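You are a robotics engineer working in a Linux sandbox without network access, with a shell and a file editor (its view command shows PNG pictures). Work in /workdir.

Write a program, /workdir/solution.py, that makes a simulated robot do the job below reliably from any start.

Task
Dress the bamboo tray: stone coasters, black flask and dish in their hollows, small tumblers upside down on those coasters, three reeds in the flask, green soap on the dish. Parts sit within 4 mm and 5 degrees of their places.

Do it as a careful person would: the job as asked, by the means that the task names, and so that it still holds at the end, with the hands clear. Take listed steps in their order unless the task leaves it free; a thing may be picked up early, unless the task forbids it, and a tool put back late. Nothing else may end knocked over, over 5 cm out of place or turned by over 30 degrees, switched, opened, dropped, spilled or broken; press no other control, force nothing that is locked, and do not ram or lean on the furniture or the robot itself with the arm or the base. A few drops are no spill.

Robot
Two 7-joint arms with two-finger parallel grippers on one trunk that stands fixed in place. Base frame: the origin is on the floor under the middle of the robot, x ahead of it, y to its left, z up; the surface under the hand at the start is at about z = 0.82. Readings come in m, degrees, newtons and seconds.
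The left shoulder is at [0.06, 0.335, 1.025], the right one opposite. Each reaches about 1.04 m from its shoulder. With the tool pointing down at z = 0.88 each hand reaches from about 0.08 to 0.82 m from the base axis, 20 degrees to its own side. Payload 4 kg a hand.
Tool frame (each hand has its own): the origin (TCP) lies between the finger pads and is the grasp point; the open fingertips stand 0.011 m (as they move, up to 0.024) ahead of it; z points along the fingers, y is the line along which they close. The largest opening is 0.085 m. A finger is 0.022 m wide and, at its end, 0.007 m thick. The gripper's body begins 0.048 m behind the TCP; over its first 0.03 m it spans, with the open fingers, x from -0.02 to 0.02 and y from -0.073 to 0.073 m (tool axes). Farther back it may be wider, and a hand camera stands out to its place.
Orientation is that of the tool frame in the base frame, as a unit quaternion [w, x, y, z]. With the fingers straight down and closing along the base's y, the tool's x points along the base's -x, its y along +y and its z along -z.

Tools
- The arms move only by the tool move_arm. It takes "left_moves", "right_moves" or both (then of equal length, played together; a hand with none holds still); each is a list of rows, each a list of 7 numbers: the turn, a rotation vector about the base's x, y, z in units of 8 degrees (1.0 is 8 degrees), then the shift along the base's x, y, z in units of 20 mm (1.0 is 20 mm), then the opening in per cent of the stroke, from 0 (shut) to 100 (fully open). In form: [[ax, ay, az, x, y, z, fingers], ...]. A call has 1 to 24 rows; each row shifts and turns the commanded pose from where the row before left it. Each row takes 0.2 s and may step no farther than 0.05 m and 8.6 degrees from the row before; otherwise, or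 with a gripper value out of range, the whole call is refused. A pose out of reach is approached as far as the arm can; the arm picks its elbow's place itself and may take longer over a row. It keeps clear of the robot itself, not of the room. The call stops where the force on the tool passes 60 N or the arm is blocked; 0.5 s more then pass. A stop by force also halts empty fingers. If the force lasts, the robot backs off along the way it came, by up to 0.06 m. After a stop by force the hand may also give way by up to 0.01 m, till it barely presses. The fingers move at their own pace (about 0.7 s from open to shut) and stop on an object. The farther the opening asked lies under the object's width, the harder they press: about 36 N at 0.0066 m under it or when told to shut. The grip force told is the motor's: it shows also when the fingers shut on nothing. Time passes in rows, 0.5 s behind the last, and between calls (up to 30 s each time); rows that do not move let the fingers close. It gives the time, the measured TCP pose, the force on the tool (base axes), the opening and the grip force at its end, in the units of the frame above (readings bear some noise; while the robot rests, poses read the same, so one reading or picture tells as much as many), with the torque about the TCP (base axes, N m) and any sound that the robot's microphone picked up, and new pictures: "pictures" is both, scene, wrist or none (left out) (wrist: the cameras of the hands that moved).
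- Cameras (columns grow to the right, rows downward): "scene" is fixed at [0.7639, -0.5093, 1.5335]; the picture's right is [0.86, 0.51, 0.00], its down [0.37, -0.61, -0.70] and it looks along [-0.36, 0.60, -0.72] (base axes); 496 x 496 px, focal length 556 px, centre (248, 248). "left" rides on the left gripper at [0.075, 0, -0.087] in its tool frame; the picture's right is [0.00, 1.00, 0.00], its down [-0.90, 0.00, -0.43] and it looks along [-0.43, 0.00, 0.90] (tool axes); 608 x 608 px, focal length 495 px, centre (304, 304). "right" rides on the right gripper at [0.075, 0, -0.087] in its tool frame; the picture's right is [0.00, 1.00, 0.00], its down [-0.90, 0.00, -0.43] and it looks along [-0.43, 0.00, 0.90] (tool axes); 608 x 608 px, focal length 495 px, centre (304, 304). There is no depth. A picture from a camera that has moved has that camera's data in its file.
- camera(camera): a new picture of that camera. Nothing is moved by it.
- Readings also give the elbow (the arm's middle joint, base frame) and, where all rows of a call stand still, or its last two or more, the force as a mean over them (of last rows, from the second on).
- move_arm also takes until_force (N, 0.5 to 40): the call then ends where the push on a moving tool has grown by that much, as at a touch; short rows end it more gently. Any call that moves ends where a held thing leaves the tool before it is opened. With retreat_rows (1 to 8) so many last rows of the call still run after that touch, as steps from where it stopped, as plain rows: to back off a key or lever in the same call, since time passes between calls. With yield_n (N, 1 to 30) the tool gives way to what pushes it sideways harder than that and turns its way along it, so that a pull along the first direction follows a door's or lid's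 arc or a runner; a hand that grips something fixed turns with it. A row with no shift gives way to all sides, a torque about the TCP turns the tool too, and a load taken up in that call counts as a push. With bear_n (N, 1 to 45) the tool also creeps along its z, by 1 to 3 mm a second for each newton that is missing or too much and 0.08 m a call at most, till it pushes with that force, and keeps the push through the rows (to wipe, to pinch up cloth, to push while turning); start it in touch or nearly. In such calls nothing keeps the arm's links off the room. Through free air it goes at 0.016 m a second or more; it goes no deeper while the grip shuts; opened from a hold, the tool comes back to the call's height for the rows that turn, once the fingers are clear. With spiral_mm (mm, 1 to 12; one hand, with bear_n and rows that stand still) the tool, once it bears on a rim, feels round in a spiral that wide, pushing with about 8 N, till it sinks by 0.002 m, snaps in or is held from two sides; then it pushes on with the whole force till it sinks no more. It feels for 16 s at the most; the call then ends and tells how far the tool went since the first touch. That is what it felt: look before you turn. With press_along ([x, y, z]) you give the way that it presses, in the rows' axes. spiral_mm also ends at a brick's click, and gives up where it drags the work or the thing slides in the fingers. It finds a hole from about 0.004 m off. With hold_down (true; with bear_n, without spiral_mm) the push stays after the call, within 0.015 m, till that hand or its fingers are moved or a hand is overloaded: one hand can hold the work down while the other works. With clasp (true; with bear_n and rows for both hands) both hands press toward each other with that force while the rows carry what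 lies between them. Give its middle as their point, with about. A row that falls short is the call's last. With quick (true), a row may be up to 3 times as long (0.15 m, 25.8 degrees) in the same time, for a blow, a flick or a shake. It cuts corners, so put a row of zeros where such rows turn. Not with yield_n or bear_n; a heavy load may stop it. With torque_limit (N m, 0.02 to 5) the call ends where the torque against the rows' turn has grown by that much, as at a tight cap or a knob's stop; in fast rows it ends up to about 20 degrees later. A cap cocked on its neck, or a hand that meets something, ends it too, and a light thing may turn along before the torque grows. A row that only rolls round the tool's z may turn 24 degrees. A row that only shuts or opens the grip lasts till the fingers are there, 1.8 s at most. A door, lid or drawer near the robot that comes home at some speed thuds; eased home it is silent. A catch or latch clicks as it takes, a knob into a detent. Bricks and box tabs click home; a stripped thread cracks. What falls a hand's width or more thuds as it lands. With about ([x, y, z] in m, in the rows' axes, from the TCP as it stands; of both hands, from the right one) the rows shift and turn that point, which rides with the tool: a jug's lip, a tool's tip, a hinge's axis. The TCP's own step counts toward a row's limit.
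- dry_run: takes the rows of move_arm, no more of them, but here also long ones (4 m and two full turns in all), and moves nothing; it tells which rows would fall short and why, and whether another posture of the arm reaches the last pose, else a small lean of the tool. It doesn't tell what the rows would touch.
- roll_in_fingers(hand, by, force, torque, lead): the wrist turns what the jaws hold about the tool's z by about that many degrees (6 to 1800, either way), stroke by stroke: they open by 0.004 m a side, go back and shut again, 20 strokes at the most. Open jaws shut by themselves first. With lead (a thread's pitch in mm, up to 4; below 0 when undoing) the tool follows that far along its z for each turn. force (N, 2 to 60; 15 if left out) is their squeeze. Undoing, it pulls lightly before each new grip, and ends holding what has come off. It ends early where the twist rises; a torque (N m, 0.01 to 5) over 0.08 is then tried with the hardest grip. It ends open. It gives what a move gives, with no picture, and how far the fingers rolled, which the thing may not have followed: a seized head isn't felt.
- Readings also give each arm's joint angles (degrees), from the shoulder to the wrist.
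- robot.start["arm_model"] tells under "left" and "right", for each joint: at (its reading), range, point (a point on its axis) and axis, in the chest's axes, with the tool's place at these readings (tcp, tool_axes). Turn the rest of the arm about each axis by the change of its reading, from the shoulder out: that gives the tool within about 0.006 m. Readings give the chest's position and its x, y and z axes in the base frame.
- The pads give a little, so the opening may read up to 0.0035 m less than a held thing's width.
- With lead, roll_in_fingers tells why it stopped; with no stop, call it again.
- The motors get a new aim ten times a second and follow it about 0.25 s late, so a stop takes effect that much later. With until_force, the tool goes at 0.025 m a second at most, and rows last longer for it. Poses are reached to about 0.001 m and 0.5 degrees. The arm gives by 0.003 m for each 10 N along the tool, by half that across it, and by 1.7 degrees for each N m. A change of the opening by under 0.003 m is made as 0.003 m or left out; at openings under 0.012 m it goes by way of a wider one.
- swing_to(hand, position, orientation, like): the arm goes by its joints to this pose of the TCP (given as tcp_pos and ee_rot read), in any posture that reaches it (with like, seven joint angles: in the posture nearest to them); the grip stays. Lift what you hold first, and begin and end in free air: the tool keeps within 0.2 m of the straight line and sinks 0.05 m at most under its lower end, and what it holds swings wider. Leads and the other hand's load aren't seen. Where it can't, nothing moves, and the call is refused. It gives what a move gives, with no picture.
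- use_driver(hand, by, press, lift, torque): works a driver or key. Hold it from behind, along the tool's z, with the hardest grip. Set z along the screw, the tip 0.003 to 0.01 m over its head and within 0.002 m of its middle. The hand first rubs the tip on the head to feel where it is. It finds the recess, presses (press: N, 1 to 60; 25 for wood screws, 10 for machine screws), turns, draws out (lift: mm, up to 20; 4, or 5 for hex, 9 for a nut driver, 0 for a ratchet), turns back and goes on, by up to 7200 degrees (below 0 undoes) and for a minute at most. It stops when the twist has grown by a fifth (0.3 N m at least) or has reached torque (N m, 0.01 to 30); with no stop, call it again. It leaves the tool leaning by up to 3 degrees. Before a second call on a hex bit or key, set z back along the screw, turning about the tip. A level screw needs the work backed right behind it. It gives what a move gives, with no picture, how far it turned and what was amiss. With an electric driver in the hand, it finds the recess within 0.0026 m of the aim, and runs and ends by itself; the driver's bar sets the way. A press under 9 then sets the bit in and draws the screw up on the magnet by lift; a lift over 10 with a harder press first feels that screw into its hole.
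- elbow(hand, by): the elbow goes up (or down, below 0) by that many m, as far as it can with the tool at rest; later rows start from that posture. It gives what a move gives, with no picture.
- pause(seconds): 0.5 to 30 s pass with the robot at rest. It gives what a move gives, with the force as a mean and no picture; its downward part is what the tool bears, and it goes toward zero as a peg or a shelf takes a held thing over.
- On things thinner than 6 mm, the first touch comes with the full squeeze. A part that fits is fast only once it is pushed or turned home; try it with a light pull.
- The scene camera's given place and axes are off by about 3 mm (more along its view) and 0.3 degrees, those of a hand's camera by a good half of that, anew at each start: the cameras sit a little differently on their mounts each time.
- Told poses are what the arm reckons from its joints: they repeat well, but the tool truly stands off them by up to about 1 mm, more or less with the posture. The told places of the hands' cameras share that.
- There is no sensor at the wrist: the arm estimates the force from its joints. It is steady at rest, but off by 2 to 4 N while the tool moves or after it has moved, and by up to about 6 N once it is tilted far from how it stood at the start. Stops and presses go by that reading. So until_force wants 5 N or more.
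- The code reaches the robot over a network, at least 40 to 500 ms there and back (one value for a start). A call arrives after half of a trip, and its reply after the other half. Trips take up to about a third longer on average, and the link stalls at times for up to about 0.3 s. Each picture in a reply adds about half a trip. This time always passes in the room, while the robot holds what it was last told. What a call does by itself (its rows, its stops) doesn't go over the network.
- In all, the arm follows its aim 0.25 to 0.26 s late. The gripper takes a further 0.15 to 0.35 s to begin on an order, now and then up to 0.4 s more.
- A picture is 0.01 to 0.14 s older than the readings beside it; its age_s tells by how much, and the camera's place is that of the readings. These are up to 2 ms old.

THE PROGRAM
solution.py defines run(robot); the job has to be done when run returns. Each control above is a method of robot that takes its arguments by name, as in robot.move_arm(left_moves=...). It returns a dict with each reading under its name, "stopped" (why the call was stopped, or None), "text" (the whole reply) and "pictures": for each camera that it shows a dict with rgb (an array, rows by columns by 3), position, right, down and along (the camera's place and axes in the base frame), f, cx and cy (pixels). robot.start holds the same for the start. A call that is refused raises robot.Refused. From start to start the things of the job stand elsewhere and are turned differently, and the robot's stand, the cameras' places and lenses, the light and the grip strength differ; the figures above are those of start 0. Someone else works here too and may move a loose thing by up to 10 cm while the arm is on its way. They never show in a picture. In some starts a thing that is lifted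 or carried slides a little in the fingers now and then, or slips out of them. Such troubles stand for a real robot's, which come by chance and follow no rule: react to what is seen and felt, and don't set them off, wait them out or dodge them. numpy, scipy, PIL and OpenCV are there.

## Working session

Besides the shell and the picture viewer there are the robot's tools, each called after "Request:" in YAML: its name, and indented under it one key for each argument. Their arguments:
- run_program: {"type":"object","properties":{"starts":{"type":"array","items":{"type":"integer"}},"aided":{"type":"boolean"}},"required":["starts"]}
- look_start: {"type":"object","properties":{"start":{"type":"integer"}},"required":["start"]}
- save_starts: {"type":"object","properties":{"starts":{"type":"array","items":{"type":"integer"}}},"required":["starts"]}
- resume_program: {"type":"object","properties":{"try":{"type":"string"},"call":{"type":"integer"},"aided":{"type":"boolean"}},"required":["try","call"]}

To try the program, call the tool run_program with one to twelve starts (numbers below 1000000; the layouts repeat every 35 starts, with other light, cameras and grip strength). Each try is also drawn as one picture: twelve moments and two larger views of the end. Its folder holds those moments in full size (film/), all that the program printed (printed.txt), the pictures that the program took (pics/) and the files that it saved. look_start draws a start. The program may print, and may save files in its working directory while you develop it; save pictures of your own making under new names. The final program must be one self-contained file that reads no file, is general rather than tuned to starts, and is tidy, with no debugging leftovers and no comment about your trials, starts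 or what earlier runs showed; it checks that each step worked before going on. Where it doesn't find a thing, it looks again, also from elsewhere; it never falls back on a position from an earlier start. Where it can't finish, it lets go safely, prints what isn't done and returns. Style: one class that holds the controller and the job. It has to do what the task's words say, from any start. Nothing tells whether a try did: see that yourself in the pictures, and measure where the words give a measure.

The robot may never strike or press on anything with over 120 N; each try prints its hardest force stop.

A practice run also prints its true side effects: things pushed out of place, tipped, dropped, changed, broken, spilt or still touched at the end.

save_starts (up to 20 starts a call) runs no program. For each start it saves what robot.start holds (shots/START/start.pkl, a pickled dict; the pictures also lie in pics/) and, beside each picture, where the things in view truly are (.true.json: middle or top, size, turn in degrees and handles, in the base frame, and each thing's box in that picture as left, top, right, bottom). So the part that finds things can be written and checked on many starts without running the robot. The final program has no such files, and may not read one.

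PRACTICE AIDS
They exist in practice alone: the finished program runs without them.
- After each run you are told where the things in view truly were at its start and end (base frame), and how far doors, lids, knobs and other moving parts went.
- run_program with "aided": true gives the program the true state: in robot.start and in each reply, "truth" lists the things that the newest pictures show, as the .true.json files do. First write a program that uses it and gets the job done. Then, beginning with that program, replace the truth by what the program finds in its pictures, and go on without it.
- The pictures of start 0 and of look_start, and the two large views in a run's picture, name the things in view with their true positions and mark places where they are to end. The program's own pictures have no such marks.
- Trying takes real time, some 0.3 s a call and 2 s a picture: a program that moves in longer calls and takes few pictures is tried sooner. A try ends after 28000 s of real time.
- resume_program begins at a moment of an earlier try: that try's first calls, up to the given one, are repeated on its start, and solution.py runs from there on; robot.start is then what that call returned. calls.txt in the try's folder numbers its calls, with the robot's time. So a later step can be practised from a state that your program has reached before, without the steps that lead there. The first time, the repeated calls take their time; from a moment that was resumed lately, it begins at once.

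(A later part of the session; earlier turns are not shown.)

View /tmp/a.png

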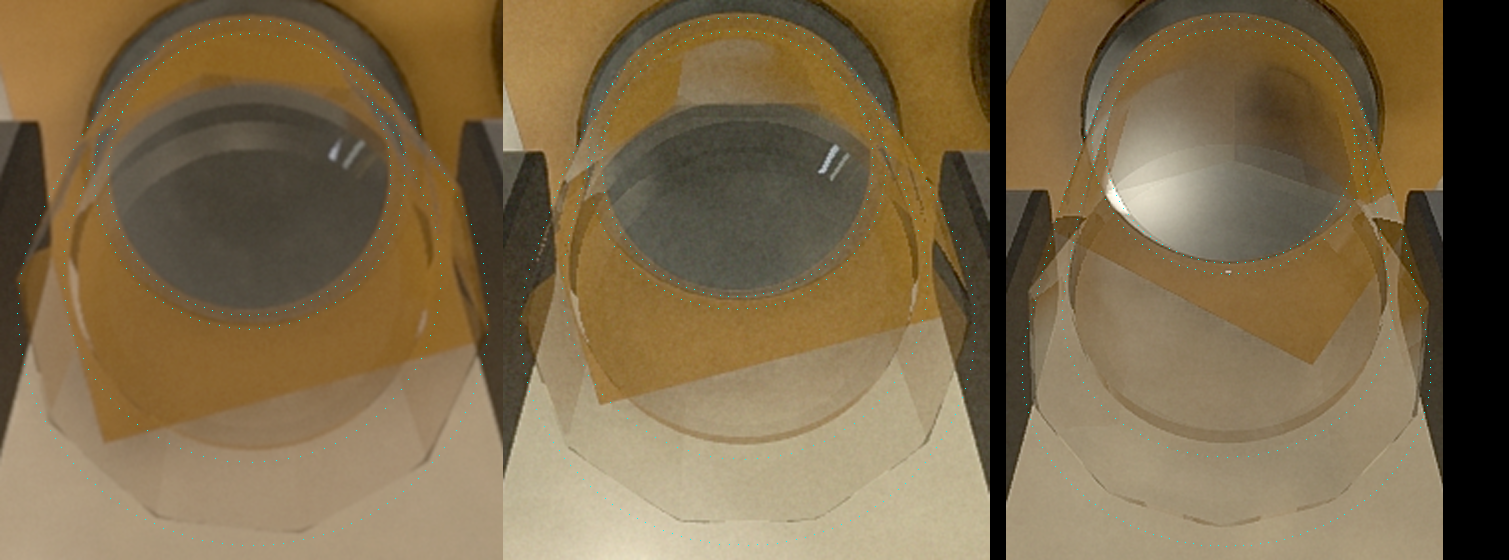

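```bash
cd /workdir/dev && wc -l p*.py tail.py && cat p1_head.py
```

```text
  296 p1_head.py
  243 p2_vision.py
  338 p3_motion.py
  420 p4_job.py
   36 pf.py
   36 pf2.py
   41 pf3.py
  150 tail.py
 1560 total
"""Dresses the bamboo tray with coasters, flask, dish, upturned tumblers, reeds and soap.

Things are found by fitting their edges to the pictures of the hand cameras. Grasps and
paths are chosen for reach and clearance. Every step is checked and redone if it failed.
Lengths are in metres; poses are 4 x 4 transforms, a thing's with its origin under its middle.
"""
from contextlib import suppress
from itertools import product
from types import SimpleNamespace as Record

import cv2
import numpy as np
from scipy import ndimage
from scipy.spatial.transform import Rotation


# ---------------------------------------------------------------- geometry

UP = np.array([0.0, 0.0, 1.0])


def frame(position=(0, 0, 0), rotation=None):
    pose = np.eye(4)
    pose[:3, 3] = position
    if rotation is not None:
        pose[:3, :3] = rotation
    return pose


def turn(axis, degrees):
    return frame(rotation=Rotation.from_euler(axis, degrees, degrees=True).as_matrix())


def raised(pose, height):
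    return frame(height * UP) @ pose


def inverse(pose):
    return np.linalg.inv(pose)


def carried(pose, points):
    """Points of a frame (or of several frames), told in the parent frame."""
    points = np.asarray(points, float)
    if points.ndim == 1:
        return pose[..., :3, :3] @ points + pose[..., :3, 3]
    return points @ np.swapaxes(pose[..., :3, :3], -1, -2) + pose[..., None, :3, 3]


def twisted(pose, twist):
    """The pose shifted by twist[:3] and turned about its own origin by twist[3:], in the parent's axes."""
    return frame(pose[:3, 3] + twist[:3], Rotation.from_rotvec(twist[3:]).as_matrix() @ pose[:3, :3])


def twist_between(start, end):
    return np.r_[end[:3, 3] - start[:3, 3], Rotation.from_matrix(end[:3, :3] @ start[:3, :3].T).as_rotvec()]


def way_between(start, end, count):
    """Evenly spaced poses after one pose and up to another."""
    twists = np.outer(np.arange(1, count + 1) / count, twist_between(start, end))
    poses = np.tile(start, (count, 1, 1))
    poses[:, :3, 3] += twists[:, :3]
    poses[:, :3, :3] = Rotation.from_rotvec(twists[:, 3:]).as_matrix() @ start[:3, :3]
    return poses


def length(vectors):
    return np.linalg.norm(vectors, axis=-1)


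def unit(vectors):
    return vectors / (length(vectors)[..., None] + 1e-12)


def angle(first, second, about=None):
    """Degrees from one direction to another, with a sign if an axis is given."""
    normal = np.cross(first, second)
    sine = length(normal) if about is None else (normal * about).sum(-1)
    return np.degrees(np.arctan2(sine, (first * second).sum(-1)))


def on_level(eye, points, height):
    """Where the lines of sight through points meet a level."""
    return eye + (points - eye) * (height - eye[2]) / (points[..., 2:] - eye[2])


def ring(half_x, half_y, corner, z, x=0.0):
    """Corners of a level rectangle with rounded corners; a circle if these take it all."""
    steps = 12 if corner >= half_y else 3 if corner else 0
    angles = (np.arange(4)[:, None] + np.linspace(0, 1, steps + 1)) * np.pi / 2
    signs = np.array([[1, 1], [-1, 1], [-1, -1], [1, -1]])[:, None]
    points = signs * [half_x - corner, half_y - corner] + corner * np.stack([np.cos(angles), np.sin(angles)], -1)
    points = (points[:, :-1] if corner >= half_y else points).reshape(-1, 2)
    return np.c_[points + [x, 0], np.full(len(points), z)]


def circle(radius, z, x=0.0):
    return ring(radius, radius, radius, z, x)


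def body_edges(rings, sharp, ribbed=False):
    """Edges of the body spanned by rings, as rows of start, end, two face normals and sharpness."""
    rings = np.array(rings)
    ahead = np.roll(rings, -1, 1)
    cap = np.broadcast_to(UP, (1,) + rings.shape[1:])
    sides = unit(np.cross(ahead[:-1] - rings[:-1], rings[1:] - rings[:-1]))
    faces = np.concatenate([-cap, sides, cap])
    ones = np.ones(rings.shape[:2] + (1,))
    around = np.concatenate([rings, ahead, faces[:-1], faces[1:], ones * np.reshape(sharp, (-1, 1, 1))], -1)
    upward = np.concatenate([rings[:-1], rings[1:], sides, np.roll(sides, 1, 1), ones[1:] * ribbed], -1)
    return np.vstack([around.reshape(-1, 13), upward.reshape(-1, 13)])


def box_edges(half_x, half_y, height):
    return body_edges([ring(half_x - 0.0005, half_y - 0.0005, 0, 0), ring(half_x, half_y, 0, height)], [1, 1], True)


def round_edges(profile, sharp=(0, 0, 0, 0)):
    return body_edges([circle(radius, z) for radius, z in profile], sharp)


def disc_edges(radius, height, bevel):
    return round_edges([(radius - bevel, 0), (radius, bevel), (radius, height - bevel), (radius - bevel, height)])


def face_edges(outline):
    """Edges of an outline on an upward face."""
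    up = np.broadcast_to(UP, outline.shape)
    return np.c_[outline, np.roll(outline, -1, 0), up, up, np.ones(len(outline))]


def solid(pose, half, is_round=False):
    """A box or cylinder about the origin of a frame."""
    return Record(pose=pose, half=np.asarray(half, float), is_round=is_round)


def distance(body, points):
    """How far points lie outside a solid; negative within it."""
    local = (points - body.pose[:3, 3]) @ body.pose[:3, :3]
    beyond = np.abs(local) - body.half
    if body.is_round:
        beyond = np.stack([length(local[..., :2]) - body.half[0], beyond[..., 2]], -1)
    return length(np.maximum(beyond, 0)) + np.minimum(beyond.max(-1), 0)


def hides(body, eye, points):
    """Which of the points a solid hides from an eye."""
    start = (eye - body.pose[:3, 3]) @ body.pose[:3, :3]
    rays = unit(points - eye) @ body.pose[:3, :3] + 1e-9
    crossings = np.stack([(-body.half - start) / rays, (body.half - start) / rays])
    enter, leave = crossings.min(0).max(1), crossings.max(0).min(1)
    if body.is_round:
        square, half_slope = (rays[:, :2] ** 2).sum(1), rays[:, :2] @ start[:2]
        root = np.sqrt(np.maximum(half_slope ** 2 - square * (start[:2] @ start[:2] - body.half[0] ** 2), 0))
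        enter, leave = np.maximum(enter, (-half_slope - root) / square), np.minimum(leave, (root - half_slope) / square)
    return (enter < leave) & (leave > 0) & (enter < length(points - eye) - 0.0025)


# ---------------------------------------------------------------- the things

def shape(half, edges, tint, repeat=1, grip=0.0, proof=0.42, falls=(), is_clear=False):
    """A kind of thing.

    half: half its size. tint: bounds on the logarithms of red over green and of blue over green,
    against those of the counter. repeat: the turn that leaves it alike. grip: how deep the pads
    take it. proof: the share of its edges that a picture has to bear out. falls: turns by which
    it may come to lie.
    """
    return Record(half=np.array(half), edges=np.vstack(edges), tint=tint, repeat=repeat, is_round=repeat < 90,
                  grip=grip, proof=proof, rests=[np.eye(4), *(turn(*fall) for fall in falls)], is_clear=is_clear)


COUNTER = 0.82
WORKSPACE = (0.3, -0.65), (0.95, 0.65)
COASTER_HOLLOWS, FLASK_HOLLOW, DISH_HOLLOW = (-0.126, -0.042), 0.042, 0.126
FLASK_HOLES, STAND_HOLES = ((0.0, 0.0), (-0.0164, -6.5), (0.0164, 6.5)), (-0.032, 0.0, 0.032)
TRAY_DEPTH, DISH_DEPTH, FLASK_DEPTH, STAND_DEPTH = 0.003, 0.004, 0.055, 0.028

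SHAPES = {
    "tray": shape(
        (0.17, 0.048, 0.007),
        [box_edges(0.1699, 0.0479, 0.014), *(face_edges(circle(0.0338, 0.014, x)) for x in COASTER_HOLLOWS),
         face_edges(ring(0.0288, 0.0198, 0, 0.014, FLASK_HOLLOW)),
         face_edges(ring(0.0298, 0.0398, 0, 0.014, DISH_HOLLOW))],
        tint=((0.05, 0.8), (-3.0, -0.25)), repeat=360),
    "stand": shape(
        (0.046, 0.022, 0.017), [box_edges(0.046, 0.022, 0.034)], tint=((0.05, 0.4), (-0.6, -0.05)), repeat=180),
    "coaster": shape(
        (0.032, 0.032, 0.0055), [disc_edges(0.0319, 0.011, 0.0009)], tint=((-0.3, 0.06), (-0.1, 0.4)),
        grip=0.008, proof=0.5),
    "flask": shape(
        (0.027, 0.018, 0.035),
        [body_edges([ring(0.0267, 0.0177, 0.002, 0), ring(0.0262, 0.0172, 0.002, 0.0616)], [0, 1]),
         body_edges([ring(0.024, 0.0141, 0.002, 0.0616), ring(0.0236, 0.0137, 0.0015, 0.0697)], [1, 1]),
         *(face_edges(circle(0.0048, 0.07, x)) for x, _ in FLASK_HOLES)],
        tint=((-0.5, 0.5), (-0.7, 0.6)), repeat=180, grip=0.032, falls=[("x", 90), ("y", 90)]),
    "dish": shape(
        (0.028, 0.038, 0.0075), [box_edges(0.0278, 0.0378, 0.015), face_edges(circle(0.0233, 0.015))],
        tint=((0.15, 0.9), (-4.0, -0.5)), repeat=180, grip=0.0103, falls=[("x", 180)]),
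    "soap": shape(
        (0.021, 0.021, 0.0085), [disc_edges(0.0209, 0.017, 0.0015)], tint=((-0.6, -0.1), (-0.45, 0.15)), grip=0.0105),
    "tumbler": shape(
        (0.0278, 0.0278, 0.039),
        [round_edges([(0.0246, 0), (0.0267, 0.03), (0.0278, 0.06), (0.0278, 0.0775)], [0, 0, 0, 1]),
         round_edges([(0.0223, 0.014), (0.0242, 0.038), (0.0253, 0.0775)], [0, 0, 1])],
        tint=((-0.1, 0.1), (-0.2, 0.2)), grip=0.024, proof=0.37, falls=[("x", 180), ("y", 88.5)], is_clear=True),
    "reed": shape(
        (0.003, 0.003, 0.085), [disc_edges(0.003, 0.17, 0.0003), face_edges(circle(0.0027, 0.17))],
        tint=((0.02, 0.26), (-0.55, -0.05)), grip=0.018, falls=[("y", 90)]),
}


# ---------------------------------------------------------------- the robot

SIDES = {"left": 1, "right": -1}
STROKE = 0.0853
REACH = 40
UPPER_ARM, FOREARM, WRIST = 0.4208, 0.3143, 0.3095
PAD_HALF_WIDTH, PAD_LENGTH = 0.011, 0.0375
PAD = np.array(list(product(np.linspace(-1, 1, 23) * PAD_HALF_WIDTH, [0], np.linspace(-PAD_LENGTH, 0, 38))))
LEANS = (-25, -15, 0, 10, 18, 25, 32, 40, 50, 60, 70)
TAKE_GAP, PUT_GAP, SQUEEZE = 0.016, 0.008, 0.012
CRUISE = 0.92
DETOUR, BLOCKED = 14, 1000
# The least, the range of ease and the most: of each joint, of the wrist's span and of its level part.
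POSTURE_BOUNDS = np.array([
    (-100, -60, 60, 100), (-35, -5, 80, 100), (-2, -1, 1, 2), (0, 10, 118, 138), (-140, -90, 90, 140),
    (15, 35, 95, 112), (-160, -60, 60, 160), (0.2, 0.3, 0.67, 0.724), (0.15, 0.25, 0.7, 0.8)])
MOUNT = frame((0.075, 0, -0.087), Rotation.from_euler("zy", (90, -25.475), degrees=True).as_matrix())


def pointing(position, heading, lean):
    """A tool that points down, with its camera toward a heading and leaning that way."""
    return frame(position) @ turn("z", heading) @ turn("y", -lean) @ turn("x", 180)


def shoulder(hand):
    return np.array([0.06, 0.335 * SIDES[hand], 1.025])


def parked(hand):
    """A tool's pose out of the other's way."""
    return pointing((0.42, 0.64 * SIDES[hand], 1.18), 20 * SIDES[hand], 20)


def fingertip(opening):
    """How far the fingertips stand ahead of the tool's origin."""
    return np.sqrt(0.0575 ** 2 - (opening / 2 - 0.0057) ** 2) - 0.0324


def finger_solids(tool, opening):
    tip, half = fingertip(opening), opening / 2
    parts = [(0.004, 0.0195, (0.0118, 0.0044, 0.02)), (0.009, 0.027, (0.009, 0.005, 0.021)),
             (0.018, 0.057, (0.02, 0.018, 0.019))]
    return [solid(tool @ frame((0, side * (half + out), tip - back)), size)
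            for side in (1, -1) for out, back, size in parts]


def hand_solids(tool, opening):
    return finger_solids(tool, opening) + [solid(tool @ frame((0, 0, -0.21)), (0.048, 0.048, 0.15), True),
                                           solid(tool @ frame((0.065, 0, -0.125)), (0.04, 0.05, 0.045))]


def pad_edges(opening):
    """Edges of the finger pads that a hand's own camera sees."""
    tip, x, edges = fingertip(opening), PAD_HALF_WIDTH, []
    root, bend = tip - PAD_LENGTH, tip - 0.005
    for side in (1, -1):
        inner, layer, outer, near, far = side * (opening / 2 + np.array([0, 0.0015, 0.0066, 0.002, 0.0059]))
        for start, end in [((x, outer, root + 0.002), (x, outer, bend)), ((x, layer, root + 0.001), (x, layer, bend)),
                           ((x, near, root), (x, far, root)),
                           ((x - 0.00117, near, tip - 0.00179), (x - 0.00117, far, tip - 0.00179)),
                           ((x - 0.005, inner, tip), (0.005 - x, inner, tip)),
                           ((-x, inner, bend), (-x, inner, root + 0.012))]:
            edges.append(np.r_[start, end, -UP, -UP, 1])
    return np.array(edges)


def hand_spheres(opening):
    """Middles and radii of spheres that fill a hand and its wrist."""
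    tip, half, swing = fingertip(opening), opening / 2, np.radians(37 - 44 * opening / STROKE)
    knuckle = np.array([half + 0.0255, tip - 0.051])
    lever = np.array([0.0306 + 0.032 * np.cos(swing), -0.0845 + 0.032 * np.sin(swing)])
    finger = [(x, half + 0.0033, tip - back, 0.0033)
              for x in (-0.0077, 0, 0.0077) for back in (0.0033, 0.011, 0.02, 0.031)]
    finger += [(x, half + 0.007, tip - back, 0.005) for x in (-0.003, 0.003) for back in (0.012, 0.022, 0.032)]
    finger += [(x, *point, 0.008) for x in (-0.006, 0.006)
               for point in [(half + 0.014, tip - 0.043), *np.linspace(knuckle, lever, 3)]]
    finger += [(x, *point, 0.008) for x in (-0.012, 0.012)
               for point in np.linspace((half + 0.0075, tip - 0.0445), (0.0132, -0.079), 3)]
    body = [(0, y, -0.072, 0.027) for y in (-0.02, 0, 0.02)] + [(0.08, 0, -0.1, 0.024)]
    body += [(0, 0, z, 0.046) for z in np.arange(-0.105, -0.33, -0.03)]
    body += [(0.058, y, -0.151, 0.026) for y in (-0.028, 0, 0.028)]
    body += [(-0.035, y, z, 0.021) for y in (-0.015, 0.015) for z in (-0.092, -0.112)]
    return np.vstack([finger, np.multiply(finger, (1, -1, 1, 1)), body])
```

```bash
cd /workdir/dev && cat p2_vision.py
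```

```text
class TrayDresser:
    """Controls both arms and does the job."""

    def __init__(self, robot):
        self.robot = robot
        self.readings = robot.start
        self.tools = {hand: self.told_tool(hand) for hand in SIDES}
        self.openings = dict.fromkeys(SIDES, STROKE)
        self.mounts = dict.fromkeys(SIDES, MOUNT)
        self.counter_colours = {}
        self.things = []
        self.unseen_zones = []
        self.spots = []
        self.grips = {}
        self.scatter = np.vstack([np.zeros(6), np.random.default_rng(0).uniform(-2, 2, (299, 6))])

    # ------------------------------------------------------------ pictures

    def view(self, hand):
        """The picture that came with the newest readings."""
        picture = self.readings["pictures"][hand]
        image = picture["rgb"].astype(np.float32)
        slope = ndimage.gaussian_filter(image, (1, 1, 0), order=(0, 1, 0))
        tool, opening = self.told_tool(hand), self.readings[hand + "_gripper_width"]
        blockers = finger_solids(tool, opening)
        if hand in self.grips:
            blockers.append(self.body(self.grips[hand].thing))
        return Record(hand=hand, image=image, grain=np.median(length(slope)) + 0.05, tool=tool, opening=opening,
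                      pose=tool @ self.mounts[hand], focal=picture["f"], blockers=blockers,
                      centre=np.array([picture["cx"], picture["cy"]]) - 0.5)

    @staticmethod
    def project(view, points):
        """Pixels and depths of points."""
        local = (points - view.pose[:3, 3]) @ view.pose[:3, :3]
        depth = np.maximum(local[..., 2], 0.01)
        return view.centre + view.focal * local[..., :2] / depth[..., None], depth

    def visible(self, view, points, blockers):
        pixels, _ = self.project(view, points)
        seen = (np.abs(pixels - view.centre) < view.centre - 4).all(1)
        for body in blockers:
            if seen.any():
                seen[seen] = ~hides(body, view.pose[:3, 3], points[seen])
        return seen

    @staticmethod
    def outline(edges, pose, eye, is_clear):
        """Starts and ends of those edges that stand out to an eye."""
        sight = carried(inverse(pose), eye) - edges[:, :3]
        first, second = (sight * edges[:, 6:9]).sum(1) > 0, (sight * edges[:, 9:12]).sum(1) > 0
        edges = edges[(first != second) | ((edges[:, 12] > 0) & (first | second | is_clear))]
        return carried(pose, edges[:, :3]), carried(pose, edges[:, 3:6])

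    def edge_cues(self, view, edges, pose, anchor, blockers=(), is_clear=False):
        """For points along the edges: pixels moved per twist of the anchor, and the contrast across the edge."""
        starts, ends = self.outline(edges, pose, view.pose[:3, 3], is_clear)
        (first, near), (last, far) = self.project(view, starts), self.project(view, ends)
        spans = np.minimum(length(last - first), 2000) + 1e-6
        marks = np.arange(1.0, spans.sum(), np.clip(spans.sum() / 300, 2, 5))
        index = np.searchsorted(np.cumsum(spans), marks)
        part = 1 - (np.cumsum(spans)[index] - marks) / spans[index]
        part = part * near[index] / (part * near[index] + (1 - part) * far[index])
        points = starts[index] + part[:, None] * (ends - starts)[index]
        seen = self.visible(view, points, blockers)
        points, along = points[seen], unit(last - first)[index[seen]]
        offsets = np.arange(-REACH - 3.5, REACH + 3.6, 0.5)
        if not len(points):
            return np.zeros((0, 6)), np.zeros((0, len(offsets) - 12))
        pixels, depth = self.project(view, points)
        across = along[:, ::-1] * (1, -1)
        pull = np.c_[view.focal * across, -((pixels - view.centre) * across).sum(1)] / depth[:, None]
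        pull = pull @ view.pose[:3, :3].T @ anchor[:3, :3]
        lines = pixels[:, None] + offsets[:, None] * across[:, None]
        colours = sum(cv2.remap(view.image, (lines + step * along[:, None]).astype(np.float32), None,
                                cv2.INTER_LINEAR, borderMode=cv2.BORDER_REPLICATE) for step in (-1, 0, 1)) / 3
        contrast = length(ndimage.gaussian_filter1d(colours, 2, axis=1, order=1)) * (3.3 if is_clear else 2) / view.grain
        return np.c_[pull, np.cross(carried(inverse(anchor), points), pull)], contrast[:, 6:-6]

    @staticmethod
    def crests(contrast):
        """How surely each step across an edge is a crest of the contrast, and that crest's offset in pixels."""
        before, peak, after = contrast[:, :-2], contrast[:, 1:-1], contrast[:, 2:]
        sureness = (peak >= before) * (peak > after) * peak ** 4 / (peak ** 4 + 4.0 ** 4)
        finer = np.clip((after - before) / (2 * peak - before - after + 1e-9), -1, 1) / 4
        return sureness, np.arange(-REACH, REACH + 0.1, 0.5) + finer

    def align(self, cues, spread):
        """The twist that lays edges on the pictures, and the share of them that is then borne out.

        cues(twist) gives the edge cues; spread holds the doubt in each part of the twist.
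        Many trial twists climb to the nearest crests, and the best one is kept.
        """
        spread, twist = np.array(spread) + 1e-7, np.zeros(6)
        for count, scale, windows in ((300, 1, (4, 2.5, 1.5, 1)), (40, 0.3, (2, 1.4, 1)), (1, 0, (1, 0.8))):
            pulls, contrast = cues(twist)
            if len(pulls) < 12:
                return twist, 0.0
            sureness, offsets = self.crests(contrast)
            squares = (pulls[:, :, None] * pulls[:, None]).reshape(-1, 36)
            trials = self.scatter[:count] * spread * scale
            for window in windows:
                mass, moment = (ndimage.gaussian_filter1d(part, 2 * window, mode="constant") * 5 * window
                                for part in (sureness, sureness * offsets))
                for _ in range(3):
                    steps = np.round(2 * (trials @ pulls.T + REACH)).astype(int).clip(0, 4 * REACH)
                    steps = np.arange(len(pulls)), steps
                    weights, aims = np.minimum(mass[steps], 1), moment[steps] / (mass[steps] + 1e-9)
                    normal = (weights @ squares).reshape(-1, 6, 6) + np.diag(4 / spread ** 2)
                    drive = (weights * aims) @ pulls - 4 * twist / spread ** 2
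                    trials = np.linalg.solve(normal, drive[..., None])[..., 0]
            best = np.argmax(weights.mean(1) - 0.004 * length((twist + trials) / spread) ** 2)
            twist = twist + trials[best]
        return twist, weights.mean()

    def calibrate(self, hand, views):
        """Finds where a hand's camera truly sits from how it sees the finger pads."""
        def cues(twist):
            found = [self.edge_cues(view, pad_edges(view.opening), view.tool @ frame(twist[:3]), view.tool)
                     for view in views]
            return map(np.vstack, zip(*found))

        twist, _ = self.align(cues, (0.002, 0.002, 0.004, 0, 0, 0))
        self.mounts[hand] = frame(-twist[:3]) @ self.mounts[hand]
        for view in views:
            view.pose = view.tool @ self.mounts[hand]
        pixels = np.vstack([view.image[:350:8, ::8].reshape(-1, 3) for view in views])
        self.counter_colours[hand] = np.median(pixels[pixels[:, 1] > np.median(pixels[:, 1])], 0)

    def fit(self, thing, views, spread, anchor=None, guess=None):
        """A thing's pose in the views and how well they bear it out. The spread is in mm and degrees."""
        guess = thing.pose if guess is None else guess
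        anchor = frame(guess[:3, 3]) if anchor is None else anchor
        is_clear = thing.shape.is_clear
        others = [self.body(other) for other in self.known() if other is not thing]

        def moved(twist):
            return anchor @ twisted(np.eye(4), twist) @ inverse(anchor) @ guess

        def cues(twist):
            pose = moved(twist)
            itself = [] if is_clear else [self.body(thing, pose, -0.0008)]
            found = [self.edge_cues(view, thing.shape.edges, pose, anchor, others + itself + (
                view.blockers[:6] if self.holder(thing) else view.blockers), is_clear) for view in views]
            return map(np.vstack, zip(*found))

        twist, support = self.align(cues, np.r_[np.multiply(spread[:3], 0.001), np.radians(spread[3:])])
        return moved(twist), support

    def fit_leaning(self, thing, views, spread, anchor, leans):
        """The best of the fits that begin from leans about an anchor's x and y; a slim thing needs them."""
        fits = [self.fit(thing, views, spread, anchor, anchor @ turn("xy", lean) @ inverse(anchor) @ thing.pose)
                for lean in leans]
        return max(fits, key=lambda fit: fit[1] - 0.01 * angle(fit[0][:3, 2], thing.pose[:3, 2]))

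    def has_tint(self, thing, pose, views):
        """Whether the views show the thing's own colour at a pose. Glass shows that of the counter behind it."""
        inside, colours = carried(pose, (self.scatter[:60, :3] * 0.3 + UP) * thing.shape.half), []
        others = [self.body(other) for other in self.known()
                  if other is not thing and (other.base is thing or thing.shape.is_clear)]
        for view in views:
            points = on_level(view.pose[:3, 3], inside, COUNTER) if thing.shape.is_clear else inside
            pixels = self.project(view, points[self.visible(view, points, view.blockers + others)])[0]
            pixels = pixels.round().astype(int)
            colours += list((view.image[pixels[:, 1], pixels[:, 0]] + 4) / (self.counter_colours[view.hand] + 4))
        if len(colours) < 8:
            return thing.shape.is_clear
        red, green, blue = np.median(np.log(colours), 0)
        return all(low < value < high for value, (low, high) in zip((red - green, blue - green), thing.shape.tint))

    def edge_map(self, views, corner, size, masks, faintest):
        """Edges on a level plane in cells of 1.5 mm, each a complex number with twice its normal's angle."""
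        grid = corner + 0.0015 * np.stack([*np.meshgrid(*map(np.arange, size)), np.zeros(size[::-1])], -1)
        total, count = np.zeros(size[::-1], complex), np.zeros(size[::-1])
        for view in views:
            pixels = self.project(view, grid)[0].astype(np.float32)
            free = np.ones(view.image.shape[:2], np.uint8)
            for body in view.blockers + masks:
                corners = circle(1, 1) if body.is_round else ring(1, 1, 0, 1)
                corners = carried(body.pose, body.half * np.vstack([corners, -corners]))
                cv2.fillConvexPoly(free, cv2.convexHull(self.project(view, corners)[0].astype(np.int32)), 0)
            free = cv2.erode(cv2.remap(free, pixels, None, cv2.INTER_NEAREST), np.ones((3, 3), np.uint8))
            flat = cv2.remap(cv2.GaussianBlur(view.image, (0, 0), 0.7), pixels, None, cv2.INTER_LINEAR)
            slope = (cv2.Sobel(flat, -1, 1, 0) + 1j * cv2.Sobel(flat, -1, 0, 1)) / 8
            edges = (slope ** 2).sum(2)
            total += free * edges / (np.abs(edges) + (faintest * view.grain) ** 2)
            count += free
        return total / (count + 0.5)

    def sightings(self, thing, rest, views, low, high, masks):
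        """The likeliest poses, between two corners of the counter, of a thing that is turned from a rest pose."""
        starts, ends = self.outline(thing.shape.edges, rest, 100 * UP, False)
        heights = (starts[:, 2] + ends[:, 2]) / 2
        upper = heights > min(self.body(thing, rest).pose[2, 3], heights.max()) - 0.003
        starts, ends = starts[upper], ends[upper]
        pieces = np.ceil(length(ends - starts) / 0.0005).astype(int)
        points = np.vstack([np.linspace(*line, endpoint=False) for line in zip(starts, ends, pieces)])
        normals = np.repeat(-np.exp(2j * np.arctan2(*(ends - starts).T[1::-1])), pieces)
        radius = length(points[:, :2]).max()
        corner = np.r_[np.subtract(low, radius), np.median(points[:, 2])]
        size = tuple(((np.subtract(high, low) + 2 * radius) / 0.0015).astype(int))
        edges = self.edge_map(views, corner, size, masks, 2.5 if thing.shape.is_clear else 5)
        shrink = 1 + int(radius / 0.07)
        cell, middle = 0.0015 * shrink, int(radius / 0.0015 / shrink) + 2
        parts = [cv2.resize(part, None, fx=1 / shrink, fy=1 / shrink, interpolation=cv2.INTER_AREA)
                 for part in (edges.real, edges.imag)]
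        repeat = thing.shape.repeat if abs(rest[2, 2]) > 0.9 else 360
        yaws, scores = np.arange(0, np.radians(repeat), 2 * cell / radius), []
        for yaw in yaws:
            cells = (points[:, 0] + 1j * points[:, 1]) * np.exp(1j * yaw) / cell + middle * (1 + 1j)
            kernel = np.zeros((2 * middle + 1,) * 2, complex)
            np.add.at(kernel, (cells.imag.round().astype(int), cells.real.round().astype(int)), normals)
            kernel *= np.exp(2j * yaw) / len(points)
            scores.append(sum(cv2.filter2D(part.astype(np.float32), -1, weights, borderType=cv2.BORDER_CONSTANT)
                              for part, weights in zip(parts, (kernel.real, kernel.imag))))
        best = np.max(scores, 0)
        rows, columns = np.nonzero(best == ndimage.maximum_filter(best, 9))
        order = np.argsort(-best[rows, columns])[:16]
        return [frame((*corner[:2] + cell * np.array([column, row]) + (cell - 0.0015) / 2, 0))
                @ turn("z", np.degrees(yaws[np.argmax([score[row, column] for score in scores])])) @ rest
                for row, column in zip(rows[order], columns[order])]

    # ------------------------------------------------------------ the world

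    @staticmethod
    def body(thing, pose=None, margin=0.0):
        pose = thing.pose if pose is None else pose
        return solid(pose @ frame(thing.shape.half[2] * UP), thing.shape.half + margin, thing.shape.is_round)

    def holder(self, thing):
        return next((hand for hand, grip in self.grips.items() if grip.thing is thing), None)

    def told_tool(self, hand):
        """A tool's pose in the newest readings. The camera's axes, where given, tell its turn more finely."""
        picture = (self.readings.get("pictures") or {}).get(hand)
        if picture:
            camera = Rotation.from_matrix(np.c_[picture["right"], picture["down"], picture["along"]])
            rotation = camera.as_matrix() @ MOUNT[:3, :3].T
        else:
            rotation = Rotation.from_quat(np.roll(self.readings[hand + "_ee_rot"], -1)).as_matrix()
        return frame(self.readings[hand + "_tcp_pos"], rotation)
```

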